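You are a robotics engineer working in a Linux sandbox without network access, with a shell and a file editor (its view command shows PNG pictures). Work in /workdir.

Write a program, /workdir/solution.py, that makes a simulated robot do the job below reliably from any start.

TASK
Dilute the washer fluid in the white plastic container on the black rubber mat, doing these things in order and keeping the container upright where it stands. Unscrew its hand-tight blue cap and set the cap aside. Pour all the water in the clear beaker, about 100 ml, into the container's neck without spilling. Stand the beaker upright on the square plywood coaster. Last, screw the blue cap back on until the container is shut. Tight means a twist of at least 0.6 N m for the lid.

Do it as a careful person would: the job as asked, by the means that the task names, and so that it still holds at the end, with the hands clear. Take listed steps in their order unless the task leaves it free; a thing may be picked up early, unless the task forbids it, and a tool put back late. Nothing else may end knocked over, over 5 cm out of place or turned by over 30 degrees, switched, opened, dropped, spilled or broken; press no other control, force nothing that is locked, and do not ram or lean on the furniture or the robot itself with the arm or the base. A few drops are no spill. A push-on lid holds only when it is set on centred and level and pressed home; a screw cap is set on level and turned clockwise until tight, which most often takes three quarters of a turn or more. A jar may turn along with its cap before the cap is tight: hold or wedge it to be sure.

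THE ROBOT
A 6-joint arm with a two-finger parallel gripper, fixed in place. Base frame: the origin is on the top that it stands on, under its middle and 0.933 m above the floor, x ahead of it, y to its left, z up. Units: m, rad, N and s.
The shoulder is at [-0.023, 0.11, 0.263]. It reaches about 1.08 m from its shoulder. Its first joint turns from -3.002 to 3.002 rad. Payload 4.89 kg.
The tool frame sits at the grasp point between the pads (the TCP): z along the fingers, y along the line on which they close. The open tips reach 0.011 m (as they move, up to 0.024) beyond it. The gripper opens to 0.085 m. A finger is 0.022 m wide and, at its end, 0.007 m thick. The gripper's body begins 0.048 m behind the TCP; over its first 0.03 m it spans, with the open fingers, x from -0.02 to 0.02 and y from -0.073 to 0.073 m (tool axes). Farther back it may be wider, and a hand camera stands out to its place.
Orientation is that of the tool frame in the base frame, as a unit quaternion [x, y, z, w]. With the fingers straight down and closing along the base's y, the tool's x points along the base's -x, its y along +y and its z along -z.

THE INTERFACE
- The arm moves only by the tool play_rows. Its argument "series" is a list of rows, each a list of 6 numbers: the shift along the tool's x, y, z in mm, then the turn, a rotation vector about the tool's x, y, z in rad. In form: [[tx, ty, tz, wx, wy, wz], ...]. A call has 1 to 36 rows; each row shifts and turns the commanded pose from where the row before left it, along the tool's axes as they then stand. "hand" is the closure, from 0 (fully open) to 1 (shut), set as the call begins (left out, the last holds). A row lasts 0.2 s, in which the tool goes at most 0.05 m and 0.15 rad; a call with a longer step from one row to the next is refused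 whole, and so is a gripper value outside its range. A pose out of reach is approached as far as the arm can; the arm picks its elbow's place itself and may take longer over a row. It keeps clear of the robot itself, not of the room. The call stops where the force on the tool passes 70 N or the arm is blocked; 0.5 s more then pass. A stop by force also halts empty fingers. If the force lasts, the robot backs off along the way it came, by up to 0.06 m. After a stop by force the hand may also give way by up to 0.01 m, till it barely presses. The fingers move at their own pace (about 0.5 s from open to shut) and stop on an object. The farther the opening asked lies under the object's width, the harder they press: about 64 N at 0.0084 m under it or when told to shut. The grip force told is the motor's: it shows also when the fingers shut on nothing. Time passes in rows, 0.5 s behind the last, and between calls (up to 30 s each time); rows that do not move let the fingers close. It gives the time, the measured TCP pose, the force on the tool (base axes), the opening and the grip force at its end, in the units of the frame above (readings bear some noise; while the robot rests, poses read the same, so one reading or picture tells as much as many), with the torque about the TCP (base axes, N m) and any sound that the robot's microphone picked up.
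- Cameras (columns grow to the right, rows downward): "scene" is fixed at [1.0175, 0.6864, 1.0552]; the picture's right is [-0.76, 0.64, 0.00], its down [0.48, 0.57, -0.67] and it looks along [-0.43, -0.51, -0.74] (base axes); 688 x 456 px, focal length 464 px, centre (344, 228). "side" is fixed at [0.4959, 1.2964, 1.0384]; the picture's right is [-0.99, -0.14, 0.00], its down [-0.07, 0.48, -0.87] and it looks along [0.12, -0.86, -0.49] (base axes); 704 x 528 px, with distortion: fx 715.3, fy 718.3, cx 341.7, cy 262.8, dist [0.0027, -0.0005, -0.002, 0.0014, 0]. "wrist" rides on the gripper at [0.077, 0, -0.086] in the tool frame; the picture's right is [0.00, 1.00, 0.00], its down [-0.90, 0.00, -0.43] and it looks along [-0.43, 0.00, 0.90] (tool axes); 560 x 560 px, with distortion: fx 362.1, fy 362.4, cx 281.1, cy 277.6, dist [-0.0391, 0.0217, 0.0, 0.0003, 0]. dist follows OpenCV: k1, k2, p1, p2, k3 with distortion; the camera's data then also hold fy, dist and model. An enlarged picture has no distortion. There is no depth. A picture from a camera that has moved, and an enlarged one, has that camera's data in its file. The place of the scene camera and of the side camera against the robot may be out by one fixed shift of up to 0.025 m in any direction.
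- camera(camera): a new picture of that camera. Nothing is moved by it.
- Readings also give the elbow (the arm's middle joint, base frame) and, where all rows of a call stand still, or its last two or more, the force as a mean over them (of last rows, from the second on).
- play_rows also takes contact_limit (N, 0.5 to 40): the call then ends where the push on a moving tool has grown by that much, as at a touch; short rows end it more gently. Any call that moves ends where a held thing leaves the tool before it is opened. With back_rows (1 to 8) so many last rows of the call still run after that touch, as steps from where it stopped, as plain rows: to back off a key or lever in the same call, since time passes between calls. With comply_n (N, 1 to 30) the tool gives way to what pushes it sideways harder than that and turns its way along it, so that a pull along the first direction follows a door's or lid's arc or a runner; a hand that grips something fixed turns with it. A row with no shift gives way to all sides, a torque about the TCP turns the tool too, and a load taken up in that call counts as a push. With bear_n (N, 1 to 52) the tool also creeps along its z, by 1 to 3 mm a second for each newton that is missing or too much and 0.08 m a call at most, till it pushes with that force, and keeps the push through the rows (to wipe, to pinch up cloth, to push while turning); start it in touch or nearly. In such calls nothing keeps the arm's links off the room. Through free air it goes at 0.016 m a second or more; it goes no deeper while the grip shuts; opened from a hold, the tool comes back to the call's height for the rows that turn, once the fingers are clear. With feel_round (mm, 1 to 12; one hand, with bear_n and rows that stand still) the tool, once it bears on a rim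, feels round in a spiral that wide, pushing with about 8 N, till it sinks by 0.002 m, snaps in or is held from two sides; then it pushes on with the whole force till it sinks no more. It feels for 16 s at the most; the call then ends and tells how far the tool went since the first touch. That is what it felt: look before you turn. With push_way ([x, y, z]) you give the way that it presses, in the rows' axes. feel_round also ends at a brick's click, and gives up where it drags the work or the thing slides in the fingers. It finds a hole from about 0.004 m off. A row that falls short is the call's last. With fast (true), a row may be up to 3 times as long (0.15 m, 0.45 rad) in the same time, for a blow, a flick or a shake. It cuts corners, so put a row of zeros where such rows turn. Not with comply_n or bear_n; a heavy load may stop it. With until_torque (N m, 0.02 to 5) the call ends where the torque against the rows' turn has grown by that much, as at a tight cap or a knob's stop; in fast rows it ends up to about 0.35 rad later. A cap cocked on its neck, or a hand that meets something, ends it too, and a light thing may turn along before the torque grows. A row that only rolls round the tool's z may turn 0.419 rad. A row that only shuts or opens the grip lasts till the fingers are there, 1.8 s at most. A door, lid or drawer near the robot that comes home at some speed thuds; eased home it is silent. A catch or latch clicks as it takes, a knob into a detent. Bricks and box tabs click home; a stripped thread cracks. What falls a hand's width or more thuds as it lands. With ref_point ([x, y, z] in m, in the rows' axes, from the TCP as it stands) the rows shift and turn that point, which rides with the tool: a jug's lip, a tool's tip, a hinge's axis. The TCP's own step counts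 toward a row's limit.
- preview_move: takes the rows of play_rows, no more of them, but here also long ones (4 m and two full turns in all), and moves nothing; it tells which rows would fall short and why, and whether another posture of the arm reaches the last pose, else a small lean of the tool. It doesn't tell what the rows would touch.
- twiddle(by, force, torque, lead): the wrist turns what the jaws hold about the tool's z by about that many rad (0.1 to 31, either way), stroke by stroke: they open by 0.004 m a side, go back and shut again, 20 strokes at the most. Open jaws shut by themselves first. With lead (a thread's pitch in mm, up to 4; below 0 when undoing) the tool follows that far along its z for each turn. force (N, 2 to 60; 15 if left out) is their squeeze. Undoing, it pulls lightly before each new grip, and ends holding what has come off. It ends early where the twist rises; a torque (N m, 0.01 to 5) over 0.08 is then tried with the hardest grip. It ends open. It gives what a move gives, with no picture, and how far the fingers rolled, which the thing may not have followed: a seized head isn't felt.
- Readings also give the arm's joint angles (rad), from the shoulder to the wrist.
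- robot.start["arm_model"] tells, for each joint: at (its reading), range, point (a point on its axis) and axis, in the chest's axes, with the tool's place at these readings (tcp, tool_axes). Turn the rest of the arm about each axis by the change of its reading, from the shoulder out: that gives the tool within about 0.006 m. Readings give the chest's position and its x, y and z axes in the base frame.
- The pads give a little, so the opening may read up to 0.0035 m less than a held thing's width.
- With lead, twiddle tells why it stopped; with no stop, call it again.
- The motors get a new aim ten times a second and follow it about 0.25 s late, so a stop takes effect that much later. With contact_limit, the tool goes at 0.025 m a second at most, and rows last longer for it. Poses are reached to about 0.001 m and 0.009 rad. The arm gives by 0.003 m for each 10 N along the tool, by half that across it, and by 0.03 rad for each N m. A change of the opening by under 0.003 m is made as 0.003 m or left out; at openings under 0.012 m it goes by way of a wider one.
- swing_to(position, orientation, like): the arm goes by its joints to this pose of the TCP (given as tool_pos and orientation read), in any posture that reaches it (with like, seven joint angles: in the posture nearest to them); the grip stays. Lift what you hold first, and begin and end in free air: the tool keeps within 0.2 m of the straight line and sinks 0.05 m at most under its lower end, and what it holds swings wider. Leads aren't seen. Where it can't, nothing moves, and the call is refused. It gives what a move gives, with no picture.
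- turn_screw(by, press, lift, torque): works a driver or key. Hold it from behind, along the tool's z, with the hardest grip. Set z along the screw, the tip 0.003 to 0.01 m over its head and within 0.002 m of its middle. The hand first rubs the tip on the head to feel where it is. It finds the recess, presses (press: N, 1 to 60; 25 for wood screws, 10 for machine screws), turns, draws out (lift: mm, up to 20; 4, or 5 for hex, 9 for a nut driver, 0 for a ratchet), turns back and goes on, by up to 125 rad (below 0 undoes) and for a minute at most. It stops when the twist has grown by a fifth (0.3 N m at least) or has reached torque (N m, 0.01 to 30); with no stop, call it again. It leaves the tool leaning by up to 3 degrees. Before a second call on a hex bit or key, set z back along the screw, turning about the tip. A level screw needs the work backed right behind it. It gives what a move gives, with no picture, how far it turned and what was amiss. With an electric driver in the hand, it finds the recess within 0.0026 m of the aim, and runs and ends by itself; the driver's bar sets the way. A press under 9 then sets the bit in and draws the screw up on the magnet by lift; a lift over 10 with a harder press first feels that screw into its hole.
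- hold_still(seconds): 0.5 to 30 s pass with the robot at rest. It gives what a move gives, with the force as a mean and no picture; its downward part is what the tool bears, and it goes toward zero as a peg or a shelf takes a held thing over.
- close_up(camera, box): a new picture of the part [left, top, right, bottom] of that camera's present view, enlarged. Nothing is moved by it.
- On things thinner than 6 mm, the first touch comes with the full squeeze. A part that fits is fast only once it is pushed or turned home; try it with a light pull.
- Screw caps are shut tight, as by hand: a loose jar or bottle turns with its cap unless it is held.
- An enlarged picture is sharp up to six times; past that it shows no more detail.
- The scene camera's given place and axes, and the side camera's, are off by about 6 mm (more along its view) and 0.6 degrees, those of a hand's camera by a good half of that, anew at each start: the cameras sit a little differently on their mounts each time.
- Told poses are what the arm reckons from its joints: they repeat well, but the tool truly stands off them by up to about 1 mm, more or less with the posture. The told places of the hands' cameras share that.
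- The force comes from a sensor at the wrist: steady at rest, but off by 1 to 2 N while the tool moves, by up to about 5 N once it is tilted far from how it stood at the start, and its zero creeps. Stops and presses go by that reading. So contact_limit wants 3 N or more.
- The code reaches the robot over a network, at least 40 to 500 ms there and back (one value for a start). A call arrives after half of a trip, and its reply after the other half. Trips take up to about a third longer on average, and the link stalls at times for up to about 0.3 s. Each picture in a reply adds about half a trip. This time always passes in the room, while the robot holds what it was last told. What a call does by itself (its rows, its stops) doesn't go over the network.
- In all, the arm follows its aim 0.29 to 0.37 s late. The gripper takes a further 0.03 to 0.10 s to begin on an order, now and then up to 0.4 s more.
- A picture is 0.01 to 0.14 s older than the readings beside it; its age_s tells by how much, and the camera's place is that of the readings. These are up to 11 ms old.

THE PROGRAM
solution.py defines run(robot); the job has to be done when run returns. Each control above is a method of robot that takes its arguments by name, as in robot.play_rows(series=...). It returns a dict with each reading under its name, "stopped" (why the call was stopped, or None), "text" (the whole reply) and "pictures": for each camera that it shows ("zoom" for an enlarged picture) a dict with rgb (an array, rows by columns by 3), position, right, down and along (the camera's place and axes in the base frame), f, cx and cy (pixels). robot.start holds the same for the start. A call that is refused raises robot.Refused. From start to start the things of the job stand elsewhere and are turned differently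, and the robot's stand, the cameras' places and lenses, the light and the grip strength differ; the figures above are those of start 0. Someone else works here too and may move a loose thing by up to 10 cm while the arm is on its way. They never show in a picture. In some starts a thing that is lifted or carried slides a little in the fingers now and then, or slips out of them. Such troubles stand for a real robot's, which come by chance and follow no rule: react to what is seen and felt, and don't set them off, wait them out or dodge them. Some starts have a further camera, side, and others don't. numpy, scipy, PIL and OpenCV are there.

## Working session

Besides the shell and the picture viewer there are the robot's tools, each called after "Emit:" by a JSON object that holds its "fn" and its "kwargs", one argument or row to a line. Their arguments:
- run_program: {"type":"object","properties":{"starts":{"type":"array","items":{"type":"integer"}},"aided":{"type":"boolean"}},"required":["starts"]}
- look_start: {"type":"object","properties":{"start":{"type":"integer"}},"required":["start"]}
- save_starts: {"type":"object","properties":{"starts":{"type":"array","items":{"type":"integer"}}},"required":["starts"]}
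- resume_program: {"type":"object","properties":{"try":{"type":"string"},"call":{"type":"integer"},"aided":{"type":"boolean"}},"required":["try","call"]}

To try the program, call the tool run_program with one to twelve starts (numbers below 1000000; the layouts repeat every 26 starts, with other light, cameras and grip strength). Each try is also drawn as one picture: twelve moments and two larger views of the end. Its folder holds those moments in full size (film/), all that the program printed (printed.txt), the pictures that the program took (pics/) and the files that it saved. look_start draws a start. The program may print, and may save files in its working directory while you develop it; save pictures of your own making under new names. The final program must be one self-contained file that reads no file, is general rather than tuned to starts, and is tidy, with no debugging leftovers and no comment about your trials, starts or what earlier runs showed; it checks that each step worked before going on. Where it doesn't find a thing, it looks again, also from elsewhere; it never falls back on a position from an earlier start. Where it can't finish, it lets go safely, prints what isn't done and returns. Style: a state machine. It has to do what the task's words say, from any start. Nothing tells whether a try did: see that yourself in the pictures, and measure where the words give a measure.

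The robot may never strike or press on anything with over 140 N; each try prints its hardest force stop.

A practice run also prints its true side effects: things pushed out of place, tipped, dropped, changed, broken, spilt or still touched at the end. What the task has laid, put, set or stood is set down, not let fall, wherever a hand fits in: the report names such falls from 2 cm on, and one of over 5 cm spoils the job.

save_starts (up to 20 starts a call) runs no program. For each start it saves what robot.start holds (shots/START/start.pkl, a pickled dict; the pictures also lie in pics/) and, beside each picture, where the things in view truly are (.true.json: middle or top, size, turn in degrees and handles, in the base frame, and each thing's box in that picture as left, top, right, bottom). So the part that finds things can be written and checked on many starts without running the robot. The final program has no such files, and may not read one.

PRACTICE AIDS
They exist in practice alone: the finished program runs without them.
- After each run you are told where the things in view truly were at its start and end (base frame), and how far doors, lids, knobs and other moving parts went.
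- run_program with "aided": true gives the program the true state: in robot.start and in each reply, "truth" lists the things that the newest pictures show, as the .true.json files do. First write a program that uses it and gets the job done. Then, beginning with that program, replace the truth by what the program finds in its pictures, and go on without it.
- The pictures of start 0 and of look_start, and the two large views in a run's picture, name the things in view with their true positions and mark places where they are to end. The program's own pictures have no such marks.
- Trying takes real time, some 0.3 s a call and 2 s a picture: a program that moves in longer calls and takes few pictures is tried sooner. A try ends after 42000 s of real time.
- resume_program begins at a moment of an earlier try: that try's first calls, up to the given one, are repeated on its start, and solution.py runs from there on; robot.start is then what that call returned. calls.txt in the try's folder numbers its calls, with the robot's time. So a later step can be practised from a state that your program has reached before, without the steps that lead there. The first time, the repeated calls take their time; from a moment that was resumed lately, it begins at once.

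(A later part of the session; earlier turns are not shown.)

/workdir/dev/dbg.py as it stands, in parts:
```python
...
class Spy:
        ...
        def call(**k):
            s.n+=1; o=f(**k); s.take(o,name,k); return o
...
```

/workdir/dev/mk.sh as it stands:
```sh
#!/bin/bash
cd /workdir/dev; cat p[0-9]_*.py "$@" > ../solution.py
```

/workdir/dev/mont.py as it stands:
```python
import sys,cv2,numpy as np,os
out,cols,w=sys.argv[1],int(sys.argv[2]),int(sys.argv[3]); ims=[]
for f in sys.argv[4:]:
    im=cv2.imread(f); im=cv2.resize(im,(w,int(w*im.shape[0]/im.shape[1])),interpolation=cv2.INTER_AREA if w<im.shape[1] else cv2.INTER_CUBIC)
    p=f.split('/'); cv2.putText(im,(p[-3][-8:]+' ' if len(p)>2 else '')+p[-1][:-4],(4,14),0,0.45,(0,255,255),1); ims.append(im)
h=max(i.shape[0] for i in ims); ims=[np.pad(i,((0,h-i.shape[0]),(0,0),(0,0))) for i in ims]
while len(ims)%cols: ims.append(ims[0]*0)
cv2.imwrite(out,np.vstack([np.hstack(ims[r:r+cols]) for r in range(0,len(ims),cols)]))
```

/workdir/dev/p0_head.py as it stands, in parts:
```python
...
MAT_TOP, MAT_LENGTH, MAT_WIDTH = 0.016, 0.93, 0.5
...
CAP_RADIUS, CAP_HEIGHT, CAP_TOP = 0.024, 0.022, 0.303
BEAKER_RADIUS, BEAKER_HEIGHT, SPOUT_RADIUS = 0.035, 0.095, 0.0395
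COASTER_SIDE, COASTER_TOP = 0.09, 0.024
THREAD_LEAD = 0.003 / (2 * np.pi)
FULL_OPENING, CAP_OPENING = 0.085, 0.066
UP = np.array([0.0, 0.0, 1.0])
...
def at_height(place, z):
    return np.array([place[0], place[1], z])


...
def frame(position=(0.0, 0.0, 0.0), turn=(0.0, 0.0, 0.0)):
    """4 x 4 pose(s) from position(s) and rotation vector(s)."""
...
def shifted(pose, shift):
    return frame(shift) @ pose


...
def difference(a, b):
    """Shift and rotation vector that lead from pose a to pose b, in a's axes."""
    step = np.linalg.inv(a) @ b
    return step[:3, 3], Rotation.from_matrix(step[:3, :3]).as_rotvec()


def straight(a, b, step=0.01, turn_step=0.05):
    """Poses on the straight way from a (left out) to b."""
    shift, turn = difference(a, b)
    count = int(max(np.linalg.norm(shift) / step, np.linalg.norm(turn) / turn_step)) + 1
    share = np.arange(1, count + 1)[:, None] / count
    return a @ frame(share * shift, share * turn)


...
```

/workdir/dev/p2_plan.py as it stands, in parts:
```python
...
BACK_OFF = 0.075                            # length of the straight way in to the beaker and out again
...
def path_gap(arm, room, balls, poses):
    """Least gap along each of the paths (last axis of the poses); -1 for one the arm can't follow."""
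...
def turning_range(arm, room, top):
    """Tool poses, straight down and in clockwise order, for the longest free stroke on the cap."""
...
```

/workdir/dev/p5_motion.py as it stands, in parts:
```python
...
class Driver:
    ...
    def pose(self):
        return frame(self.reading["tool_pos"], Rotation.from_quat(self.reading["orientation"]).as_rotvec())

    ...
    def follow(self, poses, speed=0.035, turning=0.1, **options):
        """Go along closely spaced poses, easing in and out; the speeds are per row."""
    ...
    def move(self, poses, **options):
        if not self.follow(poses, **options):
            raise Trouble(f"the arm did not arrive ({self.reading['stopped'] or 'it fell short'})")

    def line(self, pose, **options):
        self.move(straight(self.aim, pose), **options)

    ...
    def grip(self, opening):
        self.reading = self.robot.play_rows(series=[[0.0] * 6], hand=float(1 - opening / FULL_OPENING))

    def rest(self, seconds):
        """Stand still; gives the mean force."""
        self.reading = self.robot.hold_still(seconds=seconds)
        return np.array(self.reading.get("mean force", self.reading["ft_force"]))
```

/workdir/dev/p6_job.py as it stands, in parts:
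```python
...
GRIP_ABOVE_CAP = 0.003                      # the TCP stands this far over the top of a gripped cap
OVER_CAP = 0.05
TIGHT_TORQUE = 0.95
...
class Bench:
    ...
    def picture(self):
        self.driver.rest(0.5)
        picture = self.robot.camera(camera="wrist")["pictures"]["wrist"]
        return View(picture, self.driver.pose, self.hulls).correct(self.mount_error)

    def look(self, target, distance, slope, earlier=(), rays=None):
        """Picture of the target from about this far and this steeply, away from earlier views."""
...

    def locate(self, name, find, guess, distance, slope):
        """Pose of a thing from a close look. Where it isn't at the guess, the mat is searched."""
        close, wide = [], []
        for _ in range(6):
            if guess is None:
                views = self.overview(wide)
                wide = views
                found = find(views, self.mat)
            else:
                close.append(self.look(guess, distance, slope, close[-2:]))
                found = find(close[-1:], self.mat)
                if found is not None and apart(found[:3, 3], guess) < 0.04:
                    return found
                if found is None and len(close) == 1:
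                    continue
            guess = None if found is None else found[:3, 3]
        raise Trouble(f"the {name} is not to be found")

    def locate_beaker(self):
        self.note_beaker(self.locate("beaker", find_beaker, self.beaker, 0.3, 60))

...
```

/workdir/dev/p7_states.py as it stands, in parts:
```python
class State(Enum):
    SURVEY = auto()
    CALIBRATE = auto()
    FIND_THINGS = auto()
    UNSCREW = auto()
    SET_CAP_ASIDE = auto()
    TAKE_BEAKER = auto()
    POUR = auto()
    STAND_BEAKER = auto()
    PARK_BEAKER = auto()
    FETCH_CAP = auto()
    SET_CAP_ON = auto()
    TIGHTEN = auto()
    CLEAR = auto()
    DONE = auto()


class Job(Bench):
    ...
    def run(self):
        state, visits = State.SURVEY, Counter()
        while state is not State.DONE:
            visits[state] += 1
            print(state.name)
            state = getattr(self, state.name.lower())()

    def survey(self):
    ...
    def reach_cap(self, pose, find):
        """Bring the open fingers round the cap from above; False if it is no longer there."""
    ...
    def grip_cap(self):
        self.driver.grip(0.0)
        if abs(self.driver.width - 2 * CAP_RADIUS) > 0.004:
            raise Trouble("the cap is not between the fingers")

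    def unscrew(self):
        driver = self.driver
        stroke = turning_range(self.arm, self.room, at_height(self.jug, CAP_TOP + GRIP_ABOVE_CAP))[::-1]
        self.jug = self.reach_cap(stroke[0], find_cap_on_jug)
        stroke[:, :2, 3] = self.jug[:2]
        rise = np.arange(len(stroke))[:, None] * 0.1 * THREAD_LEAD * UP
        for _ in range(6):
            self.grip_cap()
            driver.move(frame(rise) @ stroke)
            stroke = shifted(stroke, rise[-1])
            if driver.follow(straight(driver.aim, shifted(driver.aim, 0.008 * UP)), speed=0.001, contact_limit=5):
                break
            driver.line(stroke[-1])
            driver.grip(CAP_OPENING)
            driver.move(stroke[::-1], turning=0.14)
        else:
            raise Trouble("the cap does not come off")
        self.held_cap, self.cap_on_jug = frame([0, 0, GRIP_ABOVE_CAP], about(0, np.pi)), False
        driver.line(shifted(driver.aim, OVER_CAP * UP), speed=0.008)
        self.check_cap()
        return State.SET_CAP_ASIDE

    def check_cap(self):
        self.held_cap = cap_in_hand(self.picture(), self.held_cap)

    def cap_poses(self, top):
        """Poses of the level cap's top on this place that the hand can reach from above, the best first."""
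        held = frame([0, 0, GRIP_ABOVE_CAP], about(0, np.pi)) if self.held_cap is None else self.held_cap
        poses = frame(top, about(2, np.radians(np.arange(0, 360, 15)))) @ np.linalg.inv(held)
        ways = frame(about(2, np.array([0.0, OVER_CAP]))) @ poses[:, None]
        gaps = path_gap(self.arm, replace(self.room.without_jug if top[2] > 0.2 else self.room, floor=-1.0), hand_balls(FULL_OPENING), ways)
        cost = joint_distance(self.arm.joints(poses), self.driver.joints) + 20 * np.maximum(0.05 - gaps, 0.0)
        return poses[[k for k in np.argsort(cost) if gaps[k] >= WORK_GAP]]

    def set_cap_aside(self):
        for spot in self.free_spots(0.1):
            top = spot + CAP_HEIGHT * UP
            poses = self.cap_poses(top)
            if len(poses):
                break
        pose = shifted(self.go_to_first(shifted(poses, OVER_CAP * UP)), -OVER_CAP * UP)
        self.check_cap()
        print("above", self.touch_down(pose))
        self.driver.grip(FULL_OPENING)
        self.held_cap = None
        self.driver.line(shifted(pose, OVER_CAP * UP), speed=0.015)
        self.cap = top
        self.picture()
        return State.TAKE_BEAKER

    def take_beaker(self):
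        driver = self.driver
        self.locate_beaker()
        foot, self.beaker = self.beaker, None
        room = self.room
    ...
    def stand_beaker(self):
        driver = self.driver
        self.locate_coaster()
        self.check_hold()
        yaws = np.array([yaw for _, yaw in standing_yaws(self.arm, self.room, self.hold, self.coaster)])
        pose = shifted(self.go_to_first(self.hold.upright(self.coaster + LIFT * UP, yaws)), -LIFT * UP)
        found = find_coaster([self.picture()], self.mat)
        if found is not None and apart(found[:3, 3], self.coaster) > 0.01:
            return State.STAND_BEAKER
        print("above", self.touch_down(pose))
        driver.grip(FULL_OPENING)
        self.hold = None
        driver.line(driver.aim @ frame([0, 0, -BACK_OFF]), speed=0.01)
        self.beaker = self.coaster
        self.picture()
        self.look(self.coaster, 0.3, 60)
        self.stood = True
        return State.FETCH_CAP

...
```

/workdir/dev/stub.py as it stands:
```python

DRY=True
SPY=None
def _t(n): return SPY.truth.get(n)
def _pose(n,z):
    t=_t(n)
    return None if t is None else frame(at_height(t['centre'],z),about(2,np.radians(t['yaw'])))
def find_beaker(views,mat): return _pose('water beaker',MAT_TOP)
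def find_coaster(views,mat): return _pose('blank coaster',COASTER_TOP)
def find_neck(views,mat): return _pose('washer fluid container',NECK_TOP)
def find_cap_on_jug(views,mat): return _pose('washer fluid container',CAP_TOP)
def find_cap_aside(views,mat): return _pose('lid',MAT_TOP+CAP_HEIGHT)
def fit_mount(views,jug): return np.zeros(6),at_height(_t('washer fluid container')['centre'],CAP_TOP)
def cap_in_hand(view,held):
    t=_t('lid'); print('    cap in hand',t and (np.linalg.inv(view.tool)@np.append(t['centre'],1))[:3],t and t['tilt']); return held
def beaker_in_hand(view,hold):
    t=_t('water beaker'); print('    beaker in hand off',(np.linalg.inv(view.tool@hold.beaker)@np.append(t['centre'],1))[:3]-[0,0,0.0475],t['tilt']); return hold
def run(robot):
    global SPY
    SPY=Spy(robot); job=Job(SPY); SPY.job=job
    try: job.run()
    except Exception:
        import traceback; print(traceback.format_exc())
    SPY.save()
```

View /workdir/work/a.png

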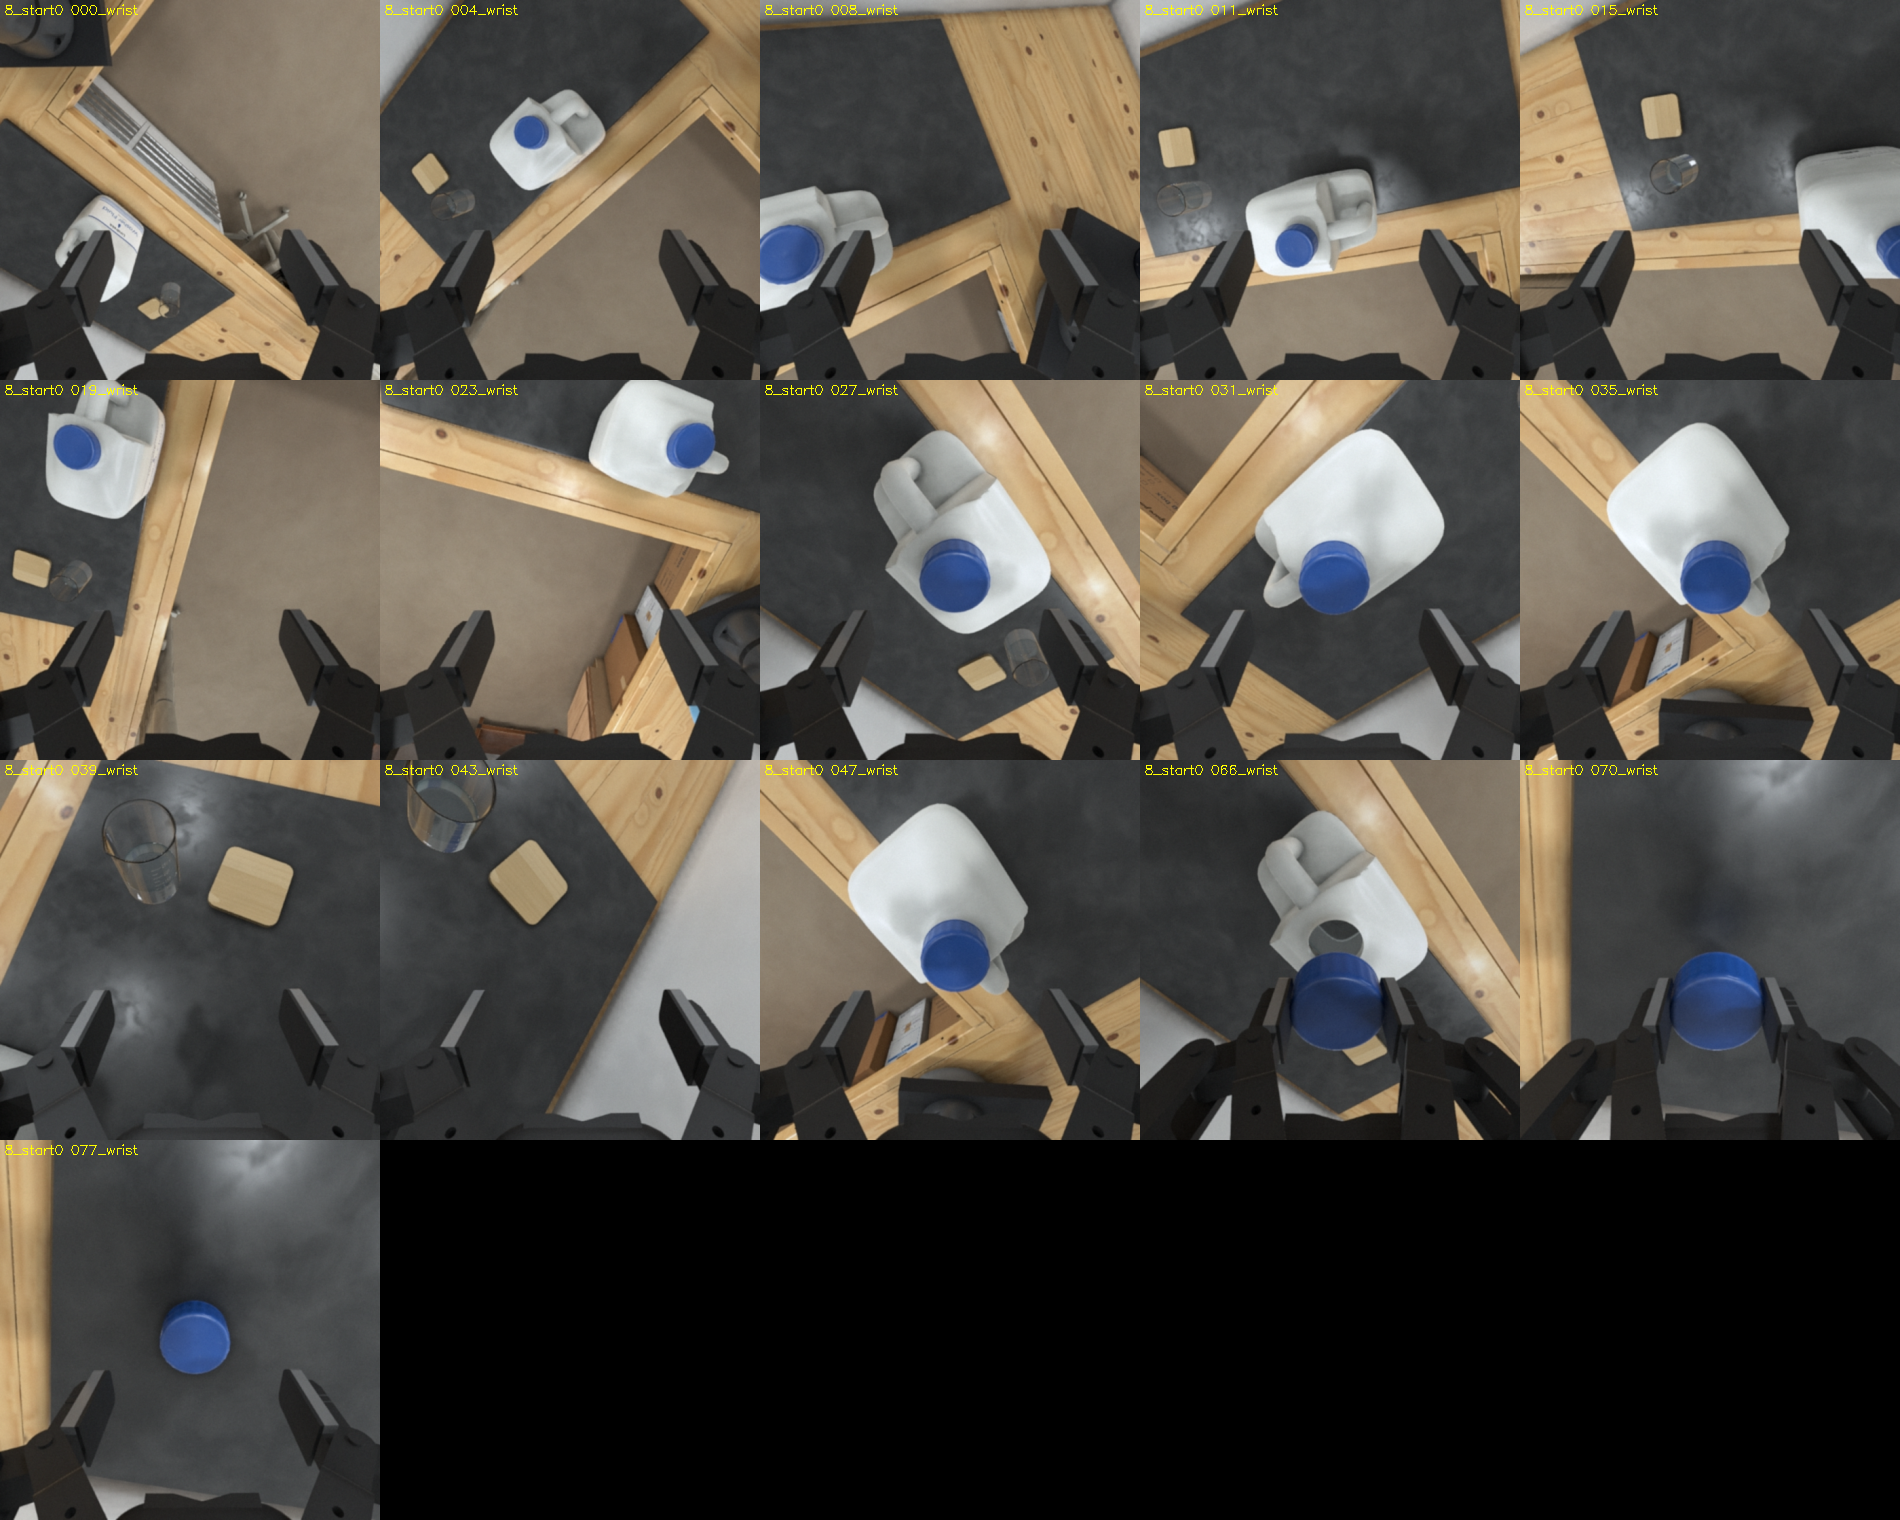

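```bash
cd /workdir/dev; sed -i 's/THREAD_LEAD = 0.003/THREAD_LEAD = 0.004/' p0_head.py
python3 - <<'E'
s=open('p6_job.py').read()
s=s.replace("def locate(self, name, find, guess, distance, slope):","def locate(self, name, find, guess, distance, slope, aim_above=0.0):")
s=s.replace("self.look(guess, distance, slope, close[-2:])","self.look(guess + aim_above * UP, distance, slope, close[-2:])")
s=s.replace("self.beaker, 0.3, 60))","self.beaker, 0.26, 60, BEAKER_HEIGHT / 2))")
open('p6_job.py','w').write(s)
s=open('p7_states.py').read()
s=s.replace("self.look(self.coaster, 0.3, 60)","self.look(self.coaster + BEAKER_HEIGHT / 2 * UP, 0.26, 60)")
open('p7_states.py','w').write(s)
E
./mk.sh dbg.py stub.py
```

```text
(no output)
```

Emit:
{"fn": "run_program", "kwargs": {
  "starts": [0],
  "aided": true
}}

```text
start 0: the program ran to its end; ended at 164 s after 72 calls; force stops 0; side effects: none; picture: runs/019_start0/film.png
truly, at the start (base frame, m): washer fluid container middle [0.59, 0.055, 0.158], turned -138.0 degrees; water beaker middle [0.883, 0.225, 0.064], turned 8.0 degrees; blank coaster middle [0.988, 0.153, 0.02], turned 128.0 degrees
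truly, at the end (base frame, m): washer fluid container middle [0.59, 0.055, 0.158], turned -138.0 degrees; water beaker middle [0.834, 0.227, 0.064], turned -10.0 degrees; blank coaster middle [0.988, 0.153, 0.02], turned 127.0 degrees; rubber work mat middle [0.774, -0.039, 0.008], turned 135.0 degrees
truly, parts that move: tool chest wide drawer slides from 0 (shut) to 330 (open) mm: 0 at the start, 0 to 0 on the way, 0 at the end
, 0.6] M [0.03, -0.1, 0.13] w 0.0853 g 0.0 
  #65 play_rows{'contact_limit': 5} t=153 [0.8811, 0.2265, 0.082] F [-1.6, 0.2, 0.8] M [-0.01, -0.11, 0.13] w 0.0853 g 0.1 
  #68 play_rows{'hand': 1.0} t=156 [0.8812, 0.227, 0.0827] F [0.7, 1.1, 3.4] M [0.04, -0.07, 0.12] w 0.0705 g 63.0 mean force: [-0.06, 0.59, 2.49]
  #69 play_rows t=159 [0.8806, 0.2263, 0.1319] F [-1.2, -0.4, -1.7] M [0.04, -0.09, 0.1] w 0.0705 g 63.2 
    beaker in hand off [ 0.0016 -0.0014 -0.0013] 0
POUR
  #72 play_rows t=163 [0.8148, 0.2138, 0.2159] F [-0.5, 0.4, -0.2] M [-0.08, 0.0, 0.06] w 0.0 g 45.2 stopped in row 8: the held thing left the tool; the commanded pose is now the measured one
Traceback (most recent call last):
  File "solution.py", line 1240, in run
    try: job.run()
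         ~~~~~~~^^
  File "solution.py", line 993, in run
    state = getattr(self, state.name.lower())()
  File "solution.py", line 1126, in pour
    self.locate_neck()
    ~~~~~~~~~~~~~~~~^^
  File "solution.py", line 943, in locate_neck
    self.jug = self.locate("container's neck", find_neck, at_height(self.jug, NECK_TOP), 0.2, 60)[:3, 3]
               ~~~~~~~~~~~^^^^^^^^^^^^^^^^^^^^^^^^^^^^^^^^^^^^^^^^^^^^^^^^^^^^^^^^^^^^^^^^^^^^^^^
  File "solution.py", line 924, in locate
    close.append(self.look(guess + aim_above * UP, distance, slope, close[-2:]))
                 ~~~~~~~~~^^^^^^^^^^^^^^^^^^^^^^^^^^^^^^^^^^^^^^^^^^^^^^^^^^^^^
  File "solution.py", line 897, in look
    self.go_to_first(viewpoints(self.arm, room, self.balls, self.mount, poses, target,
    ~~~~~~~~~~~~~~~~^^^^^^^^^^^^^^^^^^^^^^^^^^^^^^^^^^^^^^^^^^^^^^^^^^^^^^^^^^^^^^^^^^
  File "solution.py", line 872, in go_to_first
    self.travel(route)
    ~~~~~~~~~~~^^^^^^^
  File "solution.py", line 865, in travel
    self.driver.route(route, **({} if self.hold is None else {"speed": 0.025, "turning": 0.08}))
    ~~~~~~~~~~~~~~~~~^^^^^^^^^^^^^^^^^^^^^^^^^^^^^^^^^^^^^^^^^^^^^^^^^^^^^^^^^^^^^^^^^^^^^^^^^^^
  File "solution.py", line 800, in route
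    self.move(self.arm.chain(path)[0], **options)
    ~~~~~~~~~^^^^^^^^^^^^^^^^^^^^^^^^^^^^^^^^^^^^
  File "solution.py", line 794, in move
    raise Trouble(f"the arm did not arrive ({self.reading['stopped'] or 'it fell short'})")
<run_path>.Trouble: the arm did not arrive (stopped in row 8: the held thing left the tool; the commanded pose is now the measured one)
```

```bash
cd /workdir/dev; sed -n '/TAKE_BEAKER/,$p' ../runs/019_start0/printed.txt | cut -c1-200; python3 mont.py ../work/a.png 5 380 $(ls ../runs/019_start0/pics/*wrist.png | tail -n 15)
```

```text
TAKE_BEAKER
  #59 play_rows t=140 [0.8465, 0.0666, 0.215] F [-2.4, -1.3, 2.7] M [-0.05, -0.18, -0.13] w 0.0853 g 0.0 
hold pitch 60.00000000000001 spout 67.70954262162495
  #62 play_rows t=147 [0.8617, 0.2594, 0.1469] F [-1.4, -0.3, 0.6] M [0.03, -0.1, 0.13] w 0.0853 g 0.0 
  #65 play_rows{'contact_limit': 5} t=153 [0.8811, 0.2265, 0.082] F [-1.6, 0.2, 0.8] M [-0.01, -0.11, 0.13] w 0.0853 g 0.1 
  #68 play_rows{'hand': 1.0} t=156 [0.8812, 0.227, 0.0827] F [0.7, 1.1, 3.4] M [0.04, -0.07, 0.12] w 0.0705 g 63.0 mean force: [-0.06, 0.59, 2.49]
  #69 play_rows t=159 [0.8806, 0.2263, 0.1319] F [-1.2, -0.4, -1.7] M [0.04, -0.09, 0.1] w 0.0705 g 63.2 
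    beaker in hand off [ 0.0016 -0.0014 -0.0013] 0
POUR
  #72 play_rows t=163 [0.8148, 0.2138, 0.2159] F [-0.5, 0.4, -0.2] M [-0.08, 0.0, 0.06] w 0.0 g 45.2 stopped in row 8: the held thing left the tool; the commanded pose is now the measured one
Traceback (most recent call last):
  File "solution.py", line 1240, in run
    try: job.run()
         ~~~~~~~^^
  File "solution.py", line 993, in run
    state = getattr(self, state.name.lower())()
  File "solution.py", line 1126, in pour
    self.locate_neck()
    ~~~~~~~~~~~~~~~~^^
  File "solution.py", line 943, in locate_neck
    self.jug = self.locate("container's neck", find_neck, at_height(self.jug, NECK_TOP), 0.2, 60)[:3, 3]
               ~~~~~~~~~~~^^^^^^^^^^^^^^^^^^^^^^^^^^^^^^^^^^^^^^^^^^^^^^^^^^^^^^^^^^^^^^^^^^^^^^^
  File "solution.py", line 924, in locate
    close.append(self.look(guess + aim_above * UP, distance, slope, close[-2:]))
                 ~~~~~~~~~^^^^^^^^^^^^^^^^^^^^^^^^^^^^^^^^^^^^^^^^^^^^^^^^^^^^^
  File "solution.py", line 897, in look
    self.go_to_first(viewpoints(self.arm, room, self.balls, self.mount, poses, target,
    ~~~~~~~~~~~~~~~~^^^^^^^^^^^^^^^^^^^^^^^^^^^^^^^^^^^^^^^^^^^^^^^^^^^^^^^^^^^^^^^^^^
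  File "solution.py", line 872, in go_to_first
    self.travel(route)
    ~~~~~~~~~~~^^^^^^^
  File "solution.py", line 865, in travel
    self.driver.route(route, **({} if self.hold is None else {"speed": 0.025, "turning": 0.08}))
    ~~~~~~~~~~~~~~~~~^^^^^^^^^^^^^^^^^^^^^^^^^^^^^^^^^^^^^^^^^^^^^^^^^^^^^^^^^^^^^^^^^^^^^^^^^^^
  File "solution.py", line 800, in route
    self.move(self.arm.chain(path)[0], **options)
    ~~~~~~~~~^^^^^^^^^^^^^^^^^^^^^^^^^^^^^^^^^^^^
  File "solution.py", line 794, in move
    raise Trouble(f"the arm did not arrive ({self.reading['stopped'] or 'it fell short'})")
<run_path>.Trouble: the arm did not arrive (stopped in row 8: the held thing left the tool; the commanded pose is now the measured one)
```

View /workdir/work/a.png

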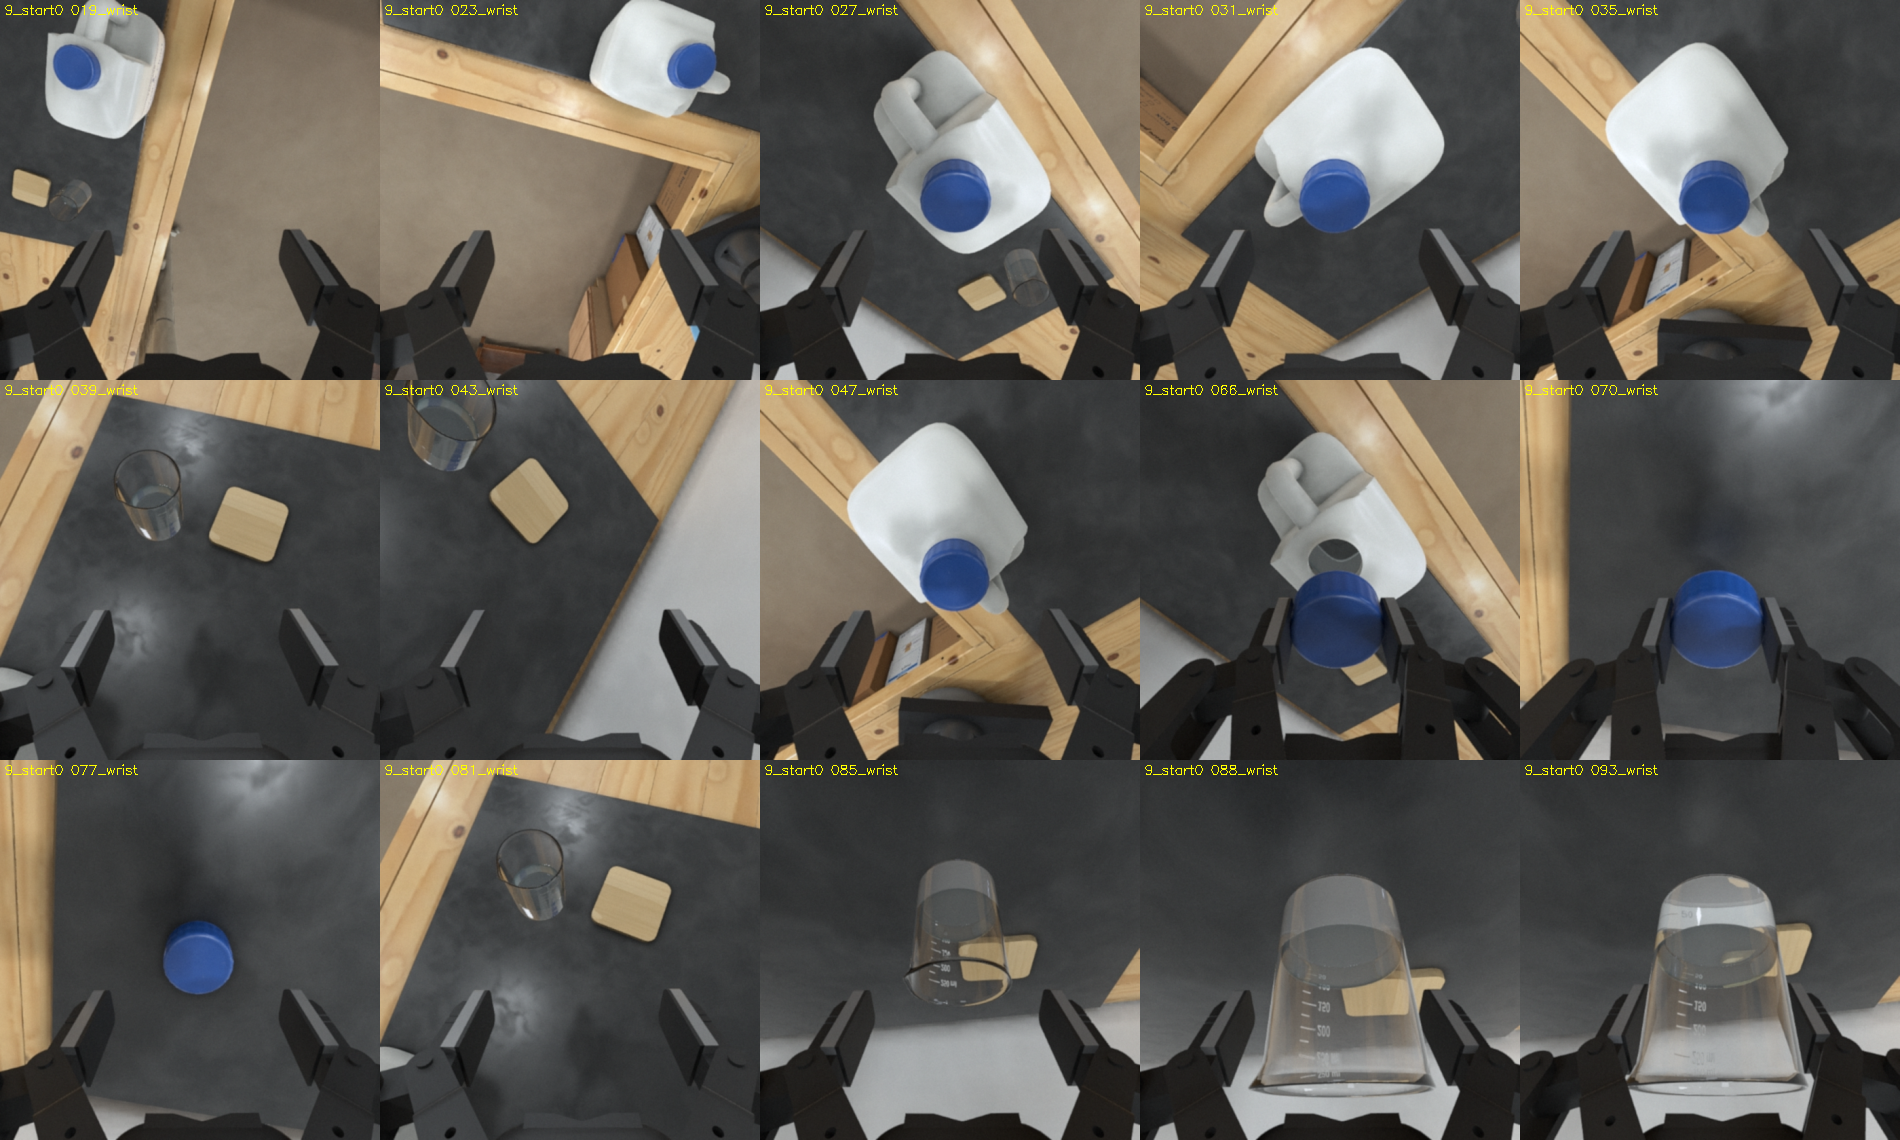

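```bash
cd /workdir/dev; python3 - <<'E'
s=open('p7_states.py').read()
s=s.replace('''            print(state.name)
            state = getattr(self, state.name.lower())()
''','''            if visits[state] > self.MOST_VISITS:
                print("give up")
                return
            print(state.name)
            try:
                state = getattr(self, state.name.lower())()
            except (Trouble, self.robot.Refused) as trouble:
                print(f"{state.name}: {trouble}")
                state = State.RECOVER

    def recover(self):
        """Take stock of the hand after a step that went wrong, and go on from what is done."""
        driver = self.driver
        driver.rest(1.0)
        if self.hold is not None and abs(driver.width - 2 * BEAKER_RADIUS) > 0.006:
            self.beaker, self.hold = at_height((driver.pose @ self.hold.beaker)[:3, 3], MAT_TOP), None
        if self.held_cap is not None and abs(driver.width - 2 * CAP_RADIUS) > 0.006:
            self.cap, self.held_cap = at_height(driver.pose[:3, 3], MAT_TOP + CAP_HEIGHT), None
        if self.hold is None and self.held_cap is None:
            self.get_clear()
        if self.hold is not None:
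            return State.STAND_BEAKER if self.poured else State.POUR
        if self.held_cap is not None:
            return State.SET_CAP_ON if self.stood else State.SET_CAP_ASIDE
        if self.stood:
            return State.TIGHTEN if self.cap_on_jug else State.FETCH_CAP
        if not self.cap_on_jug:
            return State.TAKE_BEAKER
        return State.SURVEY if self.mat is None else State.CALIBRATE if not self.views else State.FIND_THINGS

    def get_clear(self):
        """Draw the empty hand back from whatever is near it, and open it."""
        driver = self.driver
        if driver.width > 0.02:
            driver.grip(FULL_OPENING)
        ways = [straight(driver.aim, pose) for pose in (driver.aim @ frame([0, 0, -BACK_OFF]), shifted(driver.aim, BACK_OFF * UP))]
        room = replace(self.room.without_jug, stands=(), floor=-1.0)
        for way in ways if driver.width > 0.02 else ways[::-1]:
            if path_gap(self.arm, room, self.balls, way[None])[0] > 0:
                driver.follow(way, speed=0.01, contact_limit=10)
                break
        driver.grip(FULL_OPENING)
''')
s=s.replace("    CLEAR = auto()\n","    CLEAR = auto()\n    RECOVER = auto()\n")
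s=s.replace('''        self.check_cap()
        return State.DONE
''','''        self.check_cap()
        driver = self.driver
        driver.line(shifted(pose, 0.024 * UP), speed=0.008, contact_limit=6)
        driver.follow(straight(driver.aim, shifted(pose, -0.008 * UP)), speed=0.002, contact_limit=4)
        print("above seat", driver.pose[2, 3] - pose[2, 3])
        if driver.pose[2, 3] - pose[2, 3] > 0.004:
            driver.call("play_rows", series=[[0.0] * 6] * 3, bear_n=10, feel_round=5)
            print("above seat", driver.pose[2, 3] - pose[2, 3])
        driver.grip(CAP_OPENING)
        self.held_cap, self.cap_on_jug = None, True
        driver.line(shifted(driver.aim, OVER_CAP * UP), speed=0.01)
        return State.TIGHTEN

    def tighten(self):
        driver = self.driver
        stroke = turning_range(self.arm, self.room, at_height(self.jug, CAP_TOP + 0.003 + GRIP_ABOVE_CAP))
        self.jug = self.reach_cap(stroke[0], find_cap_on_jug)
        stroke[:, :2, 3] = self.jug[:2]
        for _ in range(4):
            self.grip_cap()
            for part in range(len(stroke) // 8):
                reading = driver.call("play_rows", series=[[0, 0, 1000 * THREAD_LEAD * 0.05, 0, 0, 0.05]] * 15, bear_n=8, until_torque=TIGHT_TORQUE)
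                if reading["stopped"]:
                    break
            driver.rest(1.0)
            driver.grip(CAP_OPENING)
            if reading["stopped"]:
                break
            stroke[:, 2, 3] = driver.pose[2, 3]
            turned = np.argmin([np.linalg.norm(difference(driver.pose, p)[1]) for p in stroke])
            driver.move(stroke[turned::-1], turning=0.14)
        driver.line(shifted(driver.aim, OVER_CAP * UP), speed=0.01)
        self.picture()
        return State.DONE
''')
open('p7_states.py','w').write(s)
E
./mk.sh dbg.py stub.py
```

```text
(no output)
```

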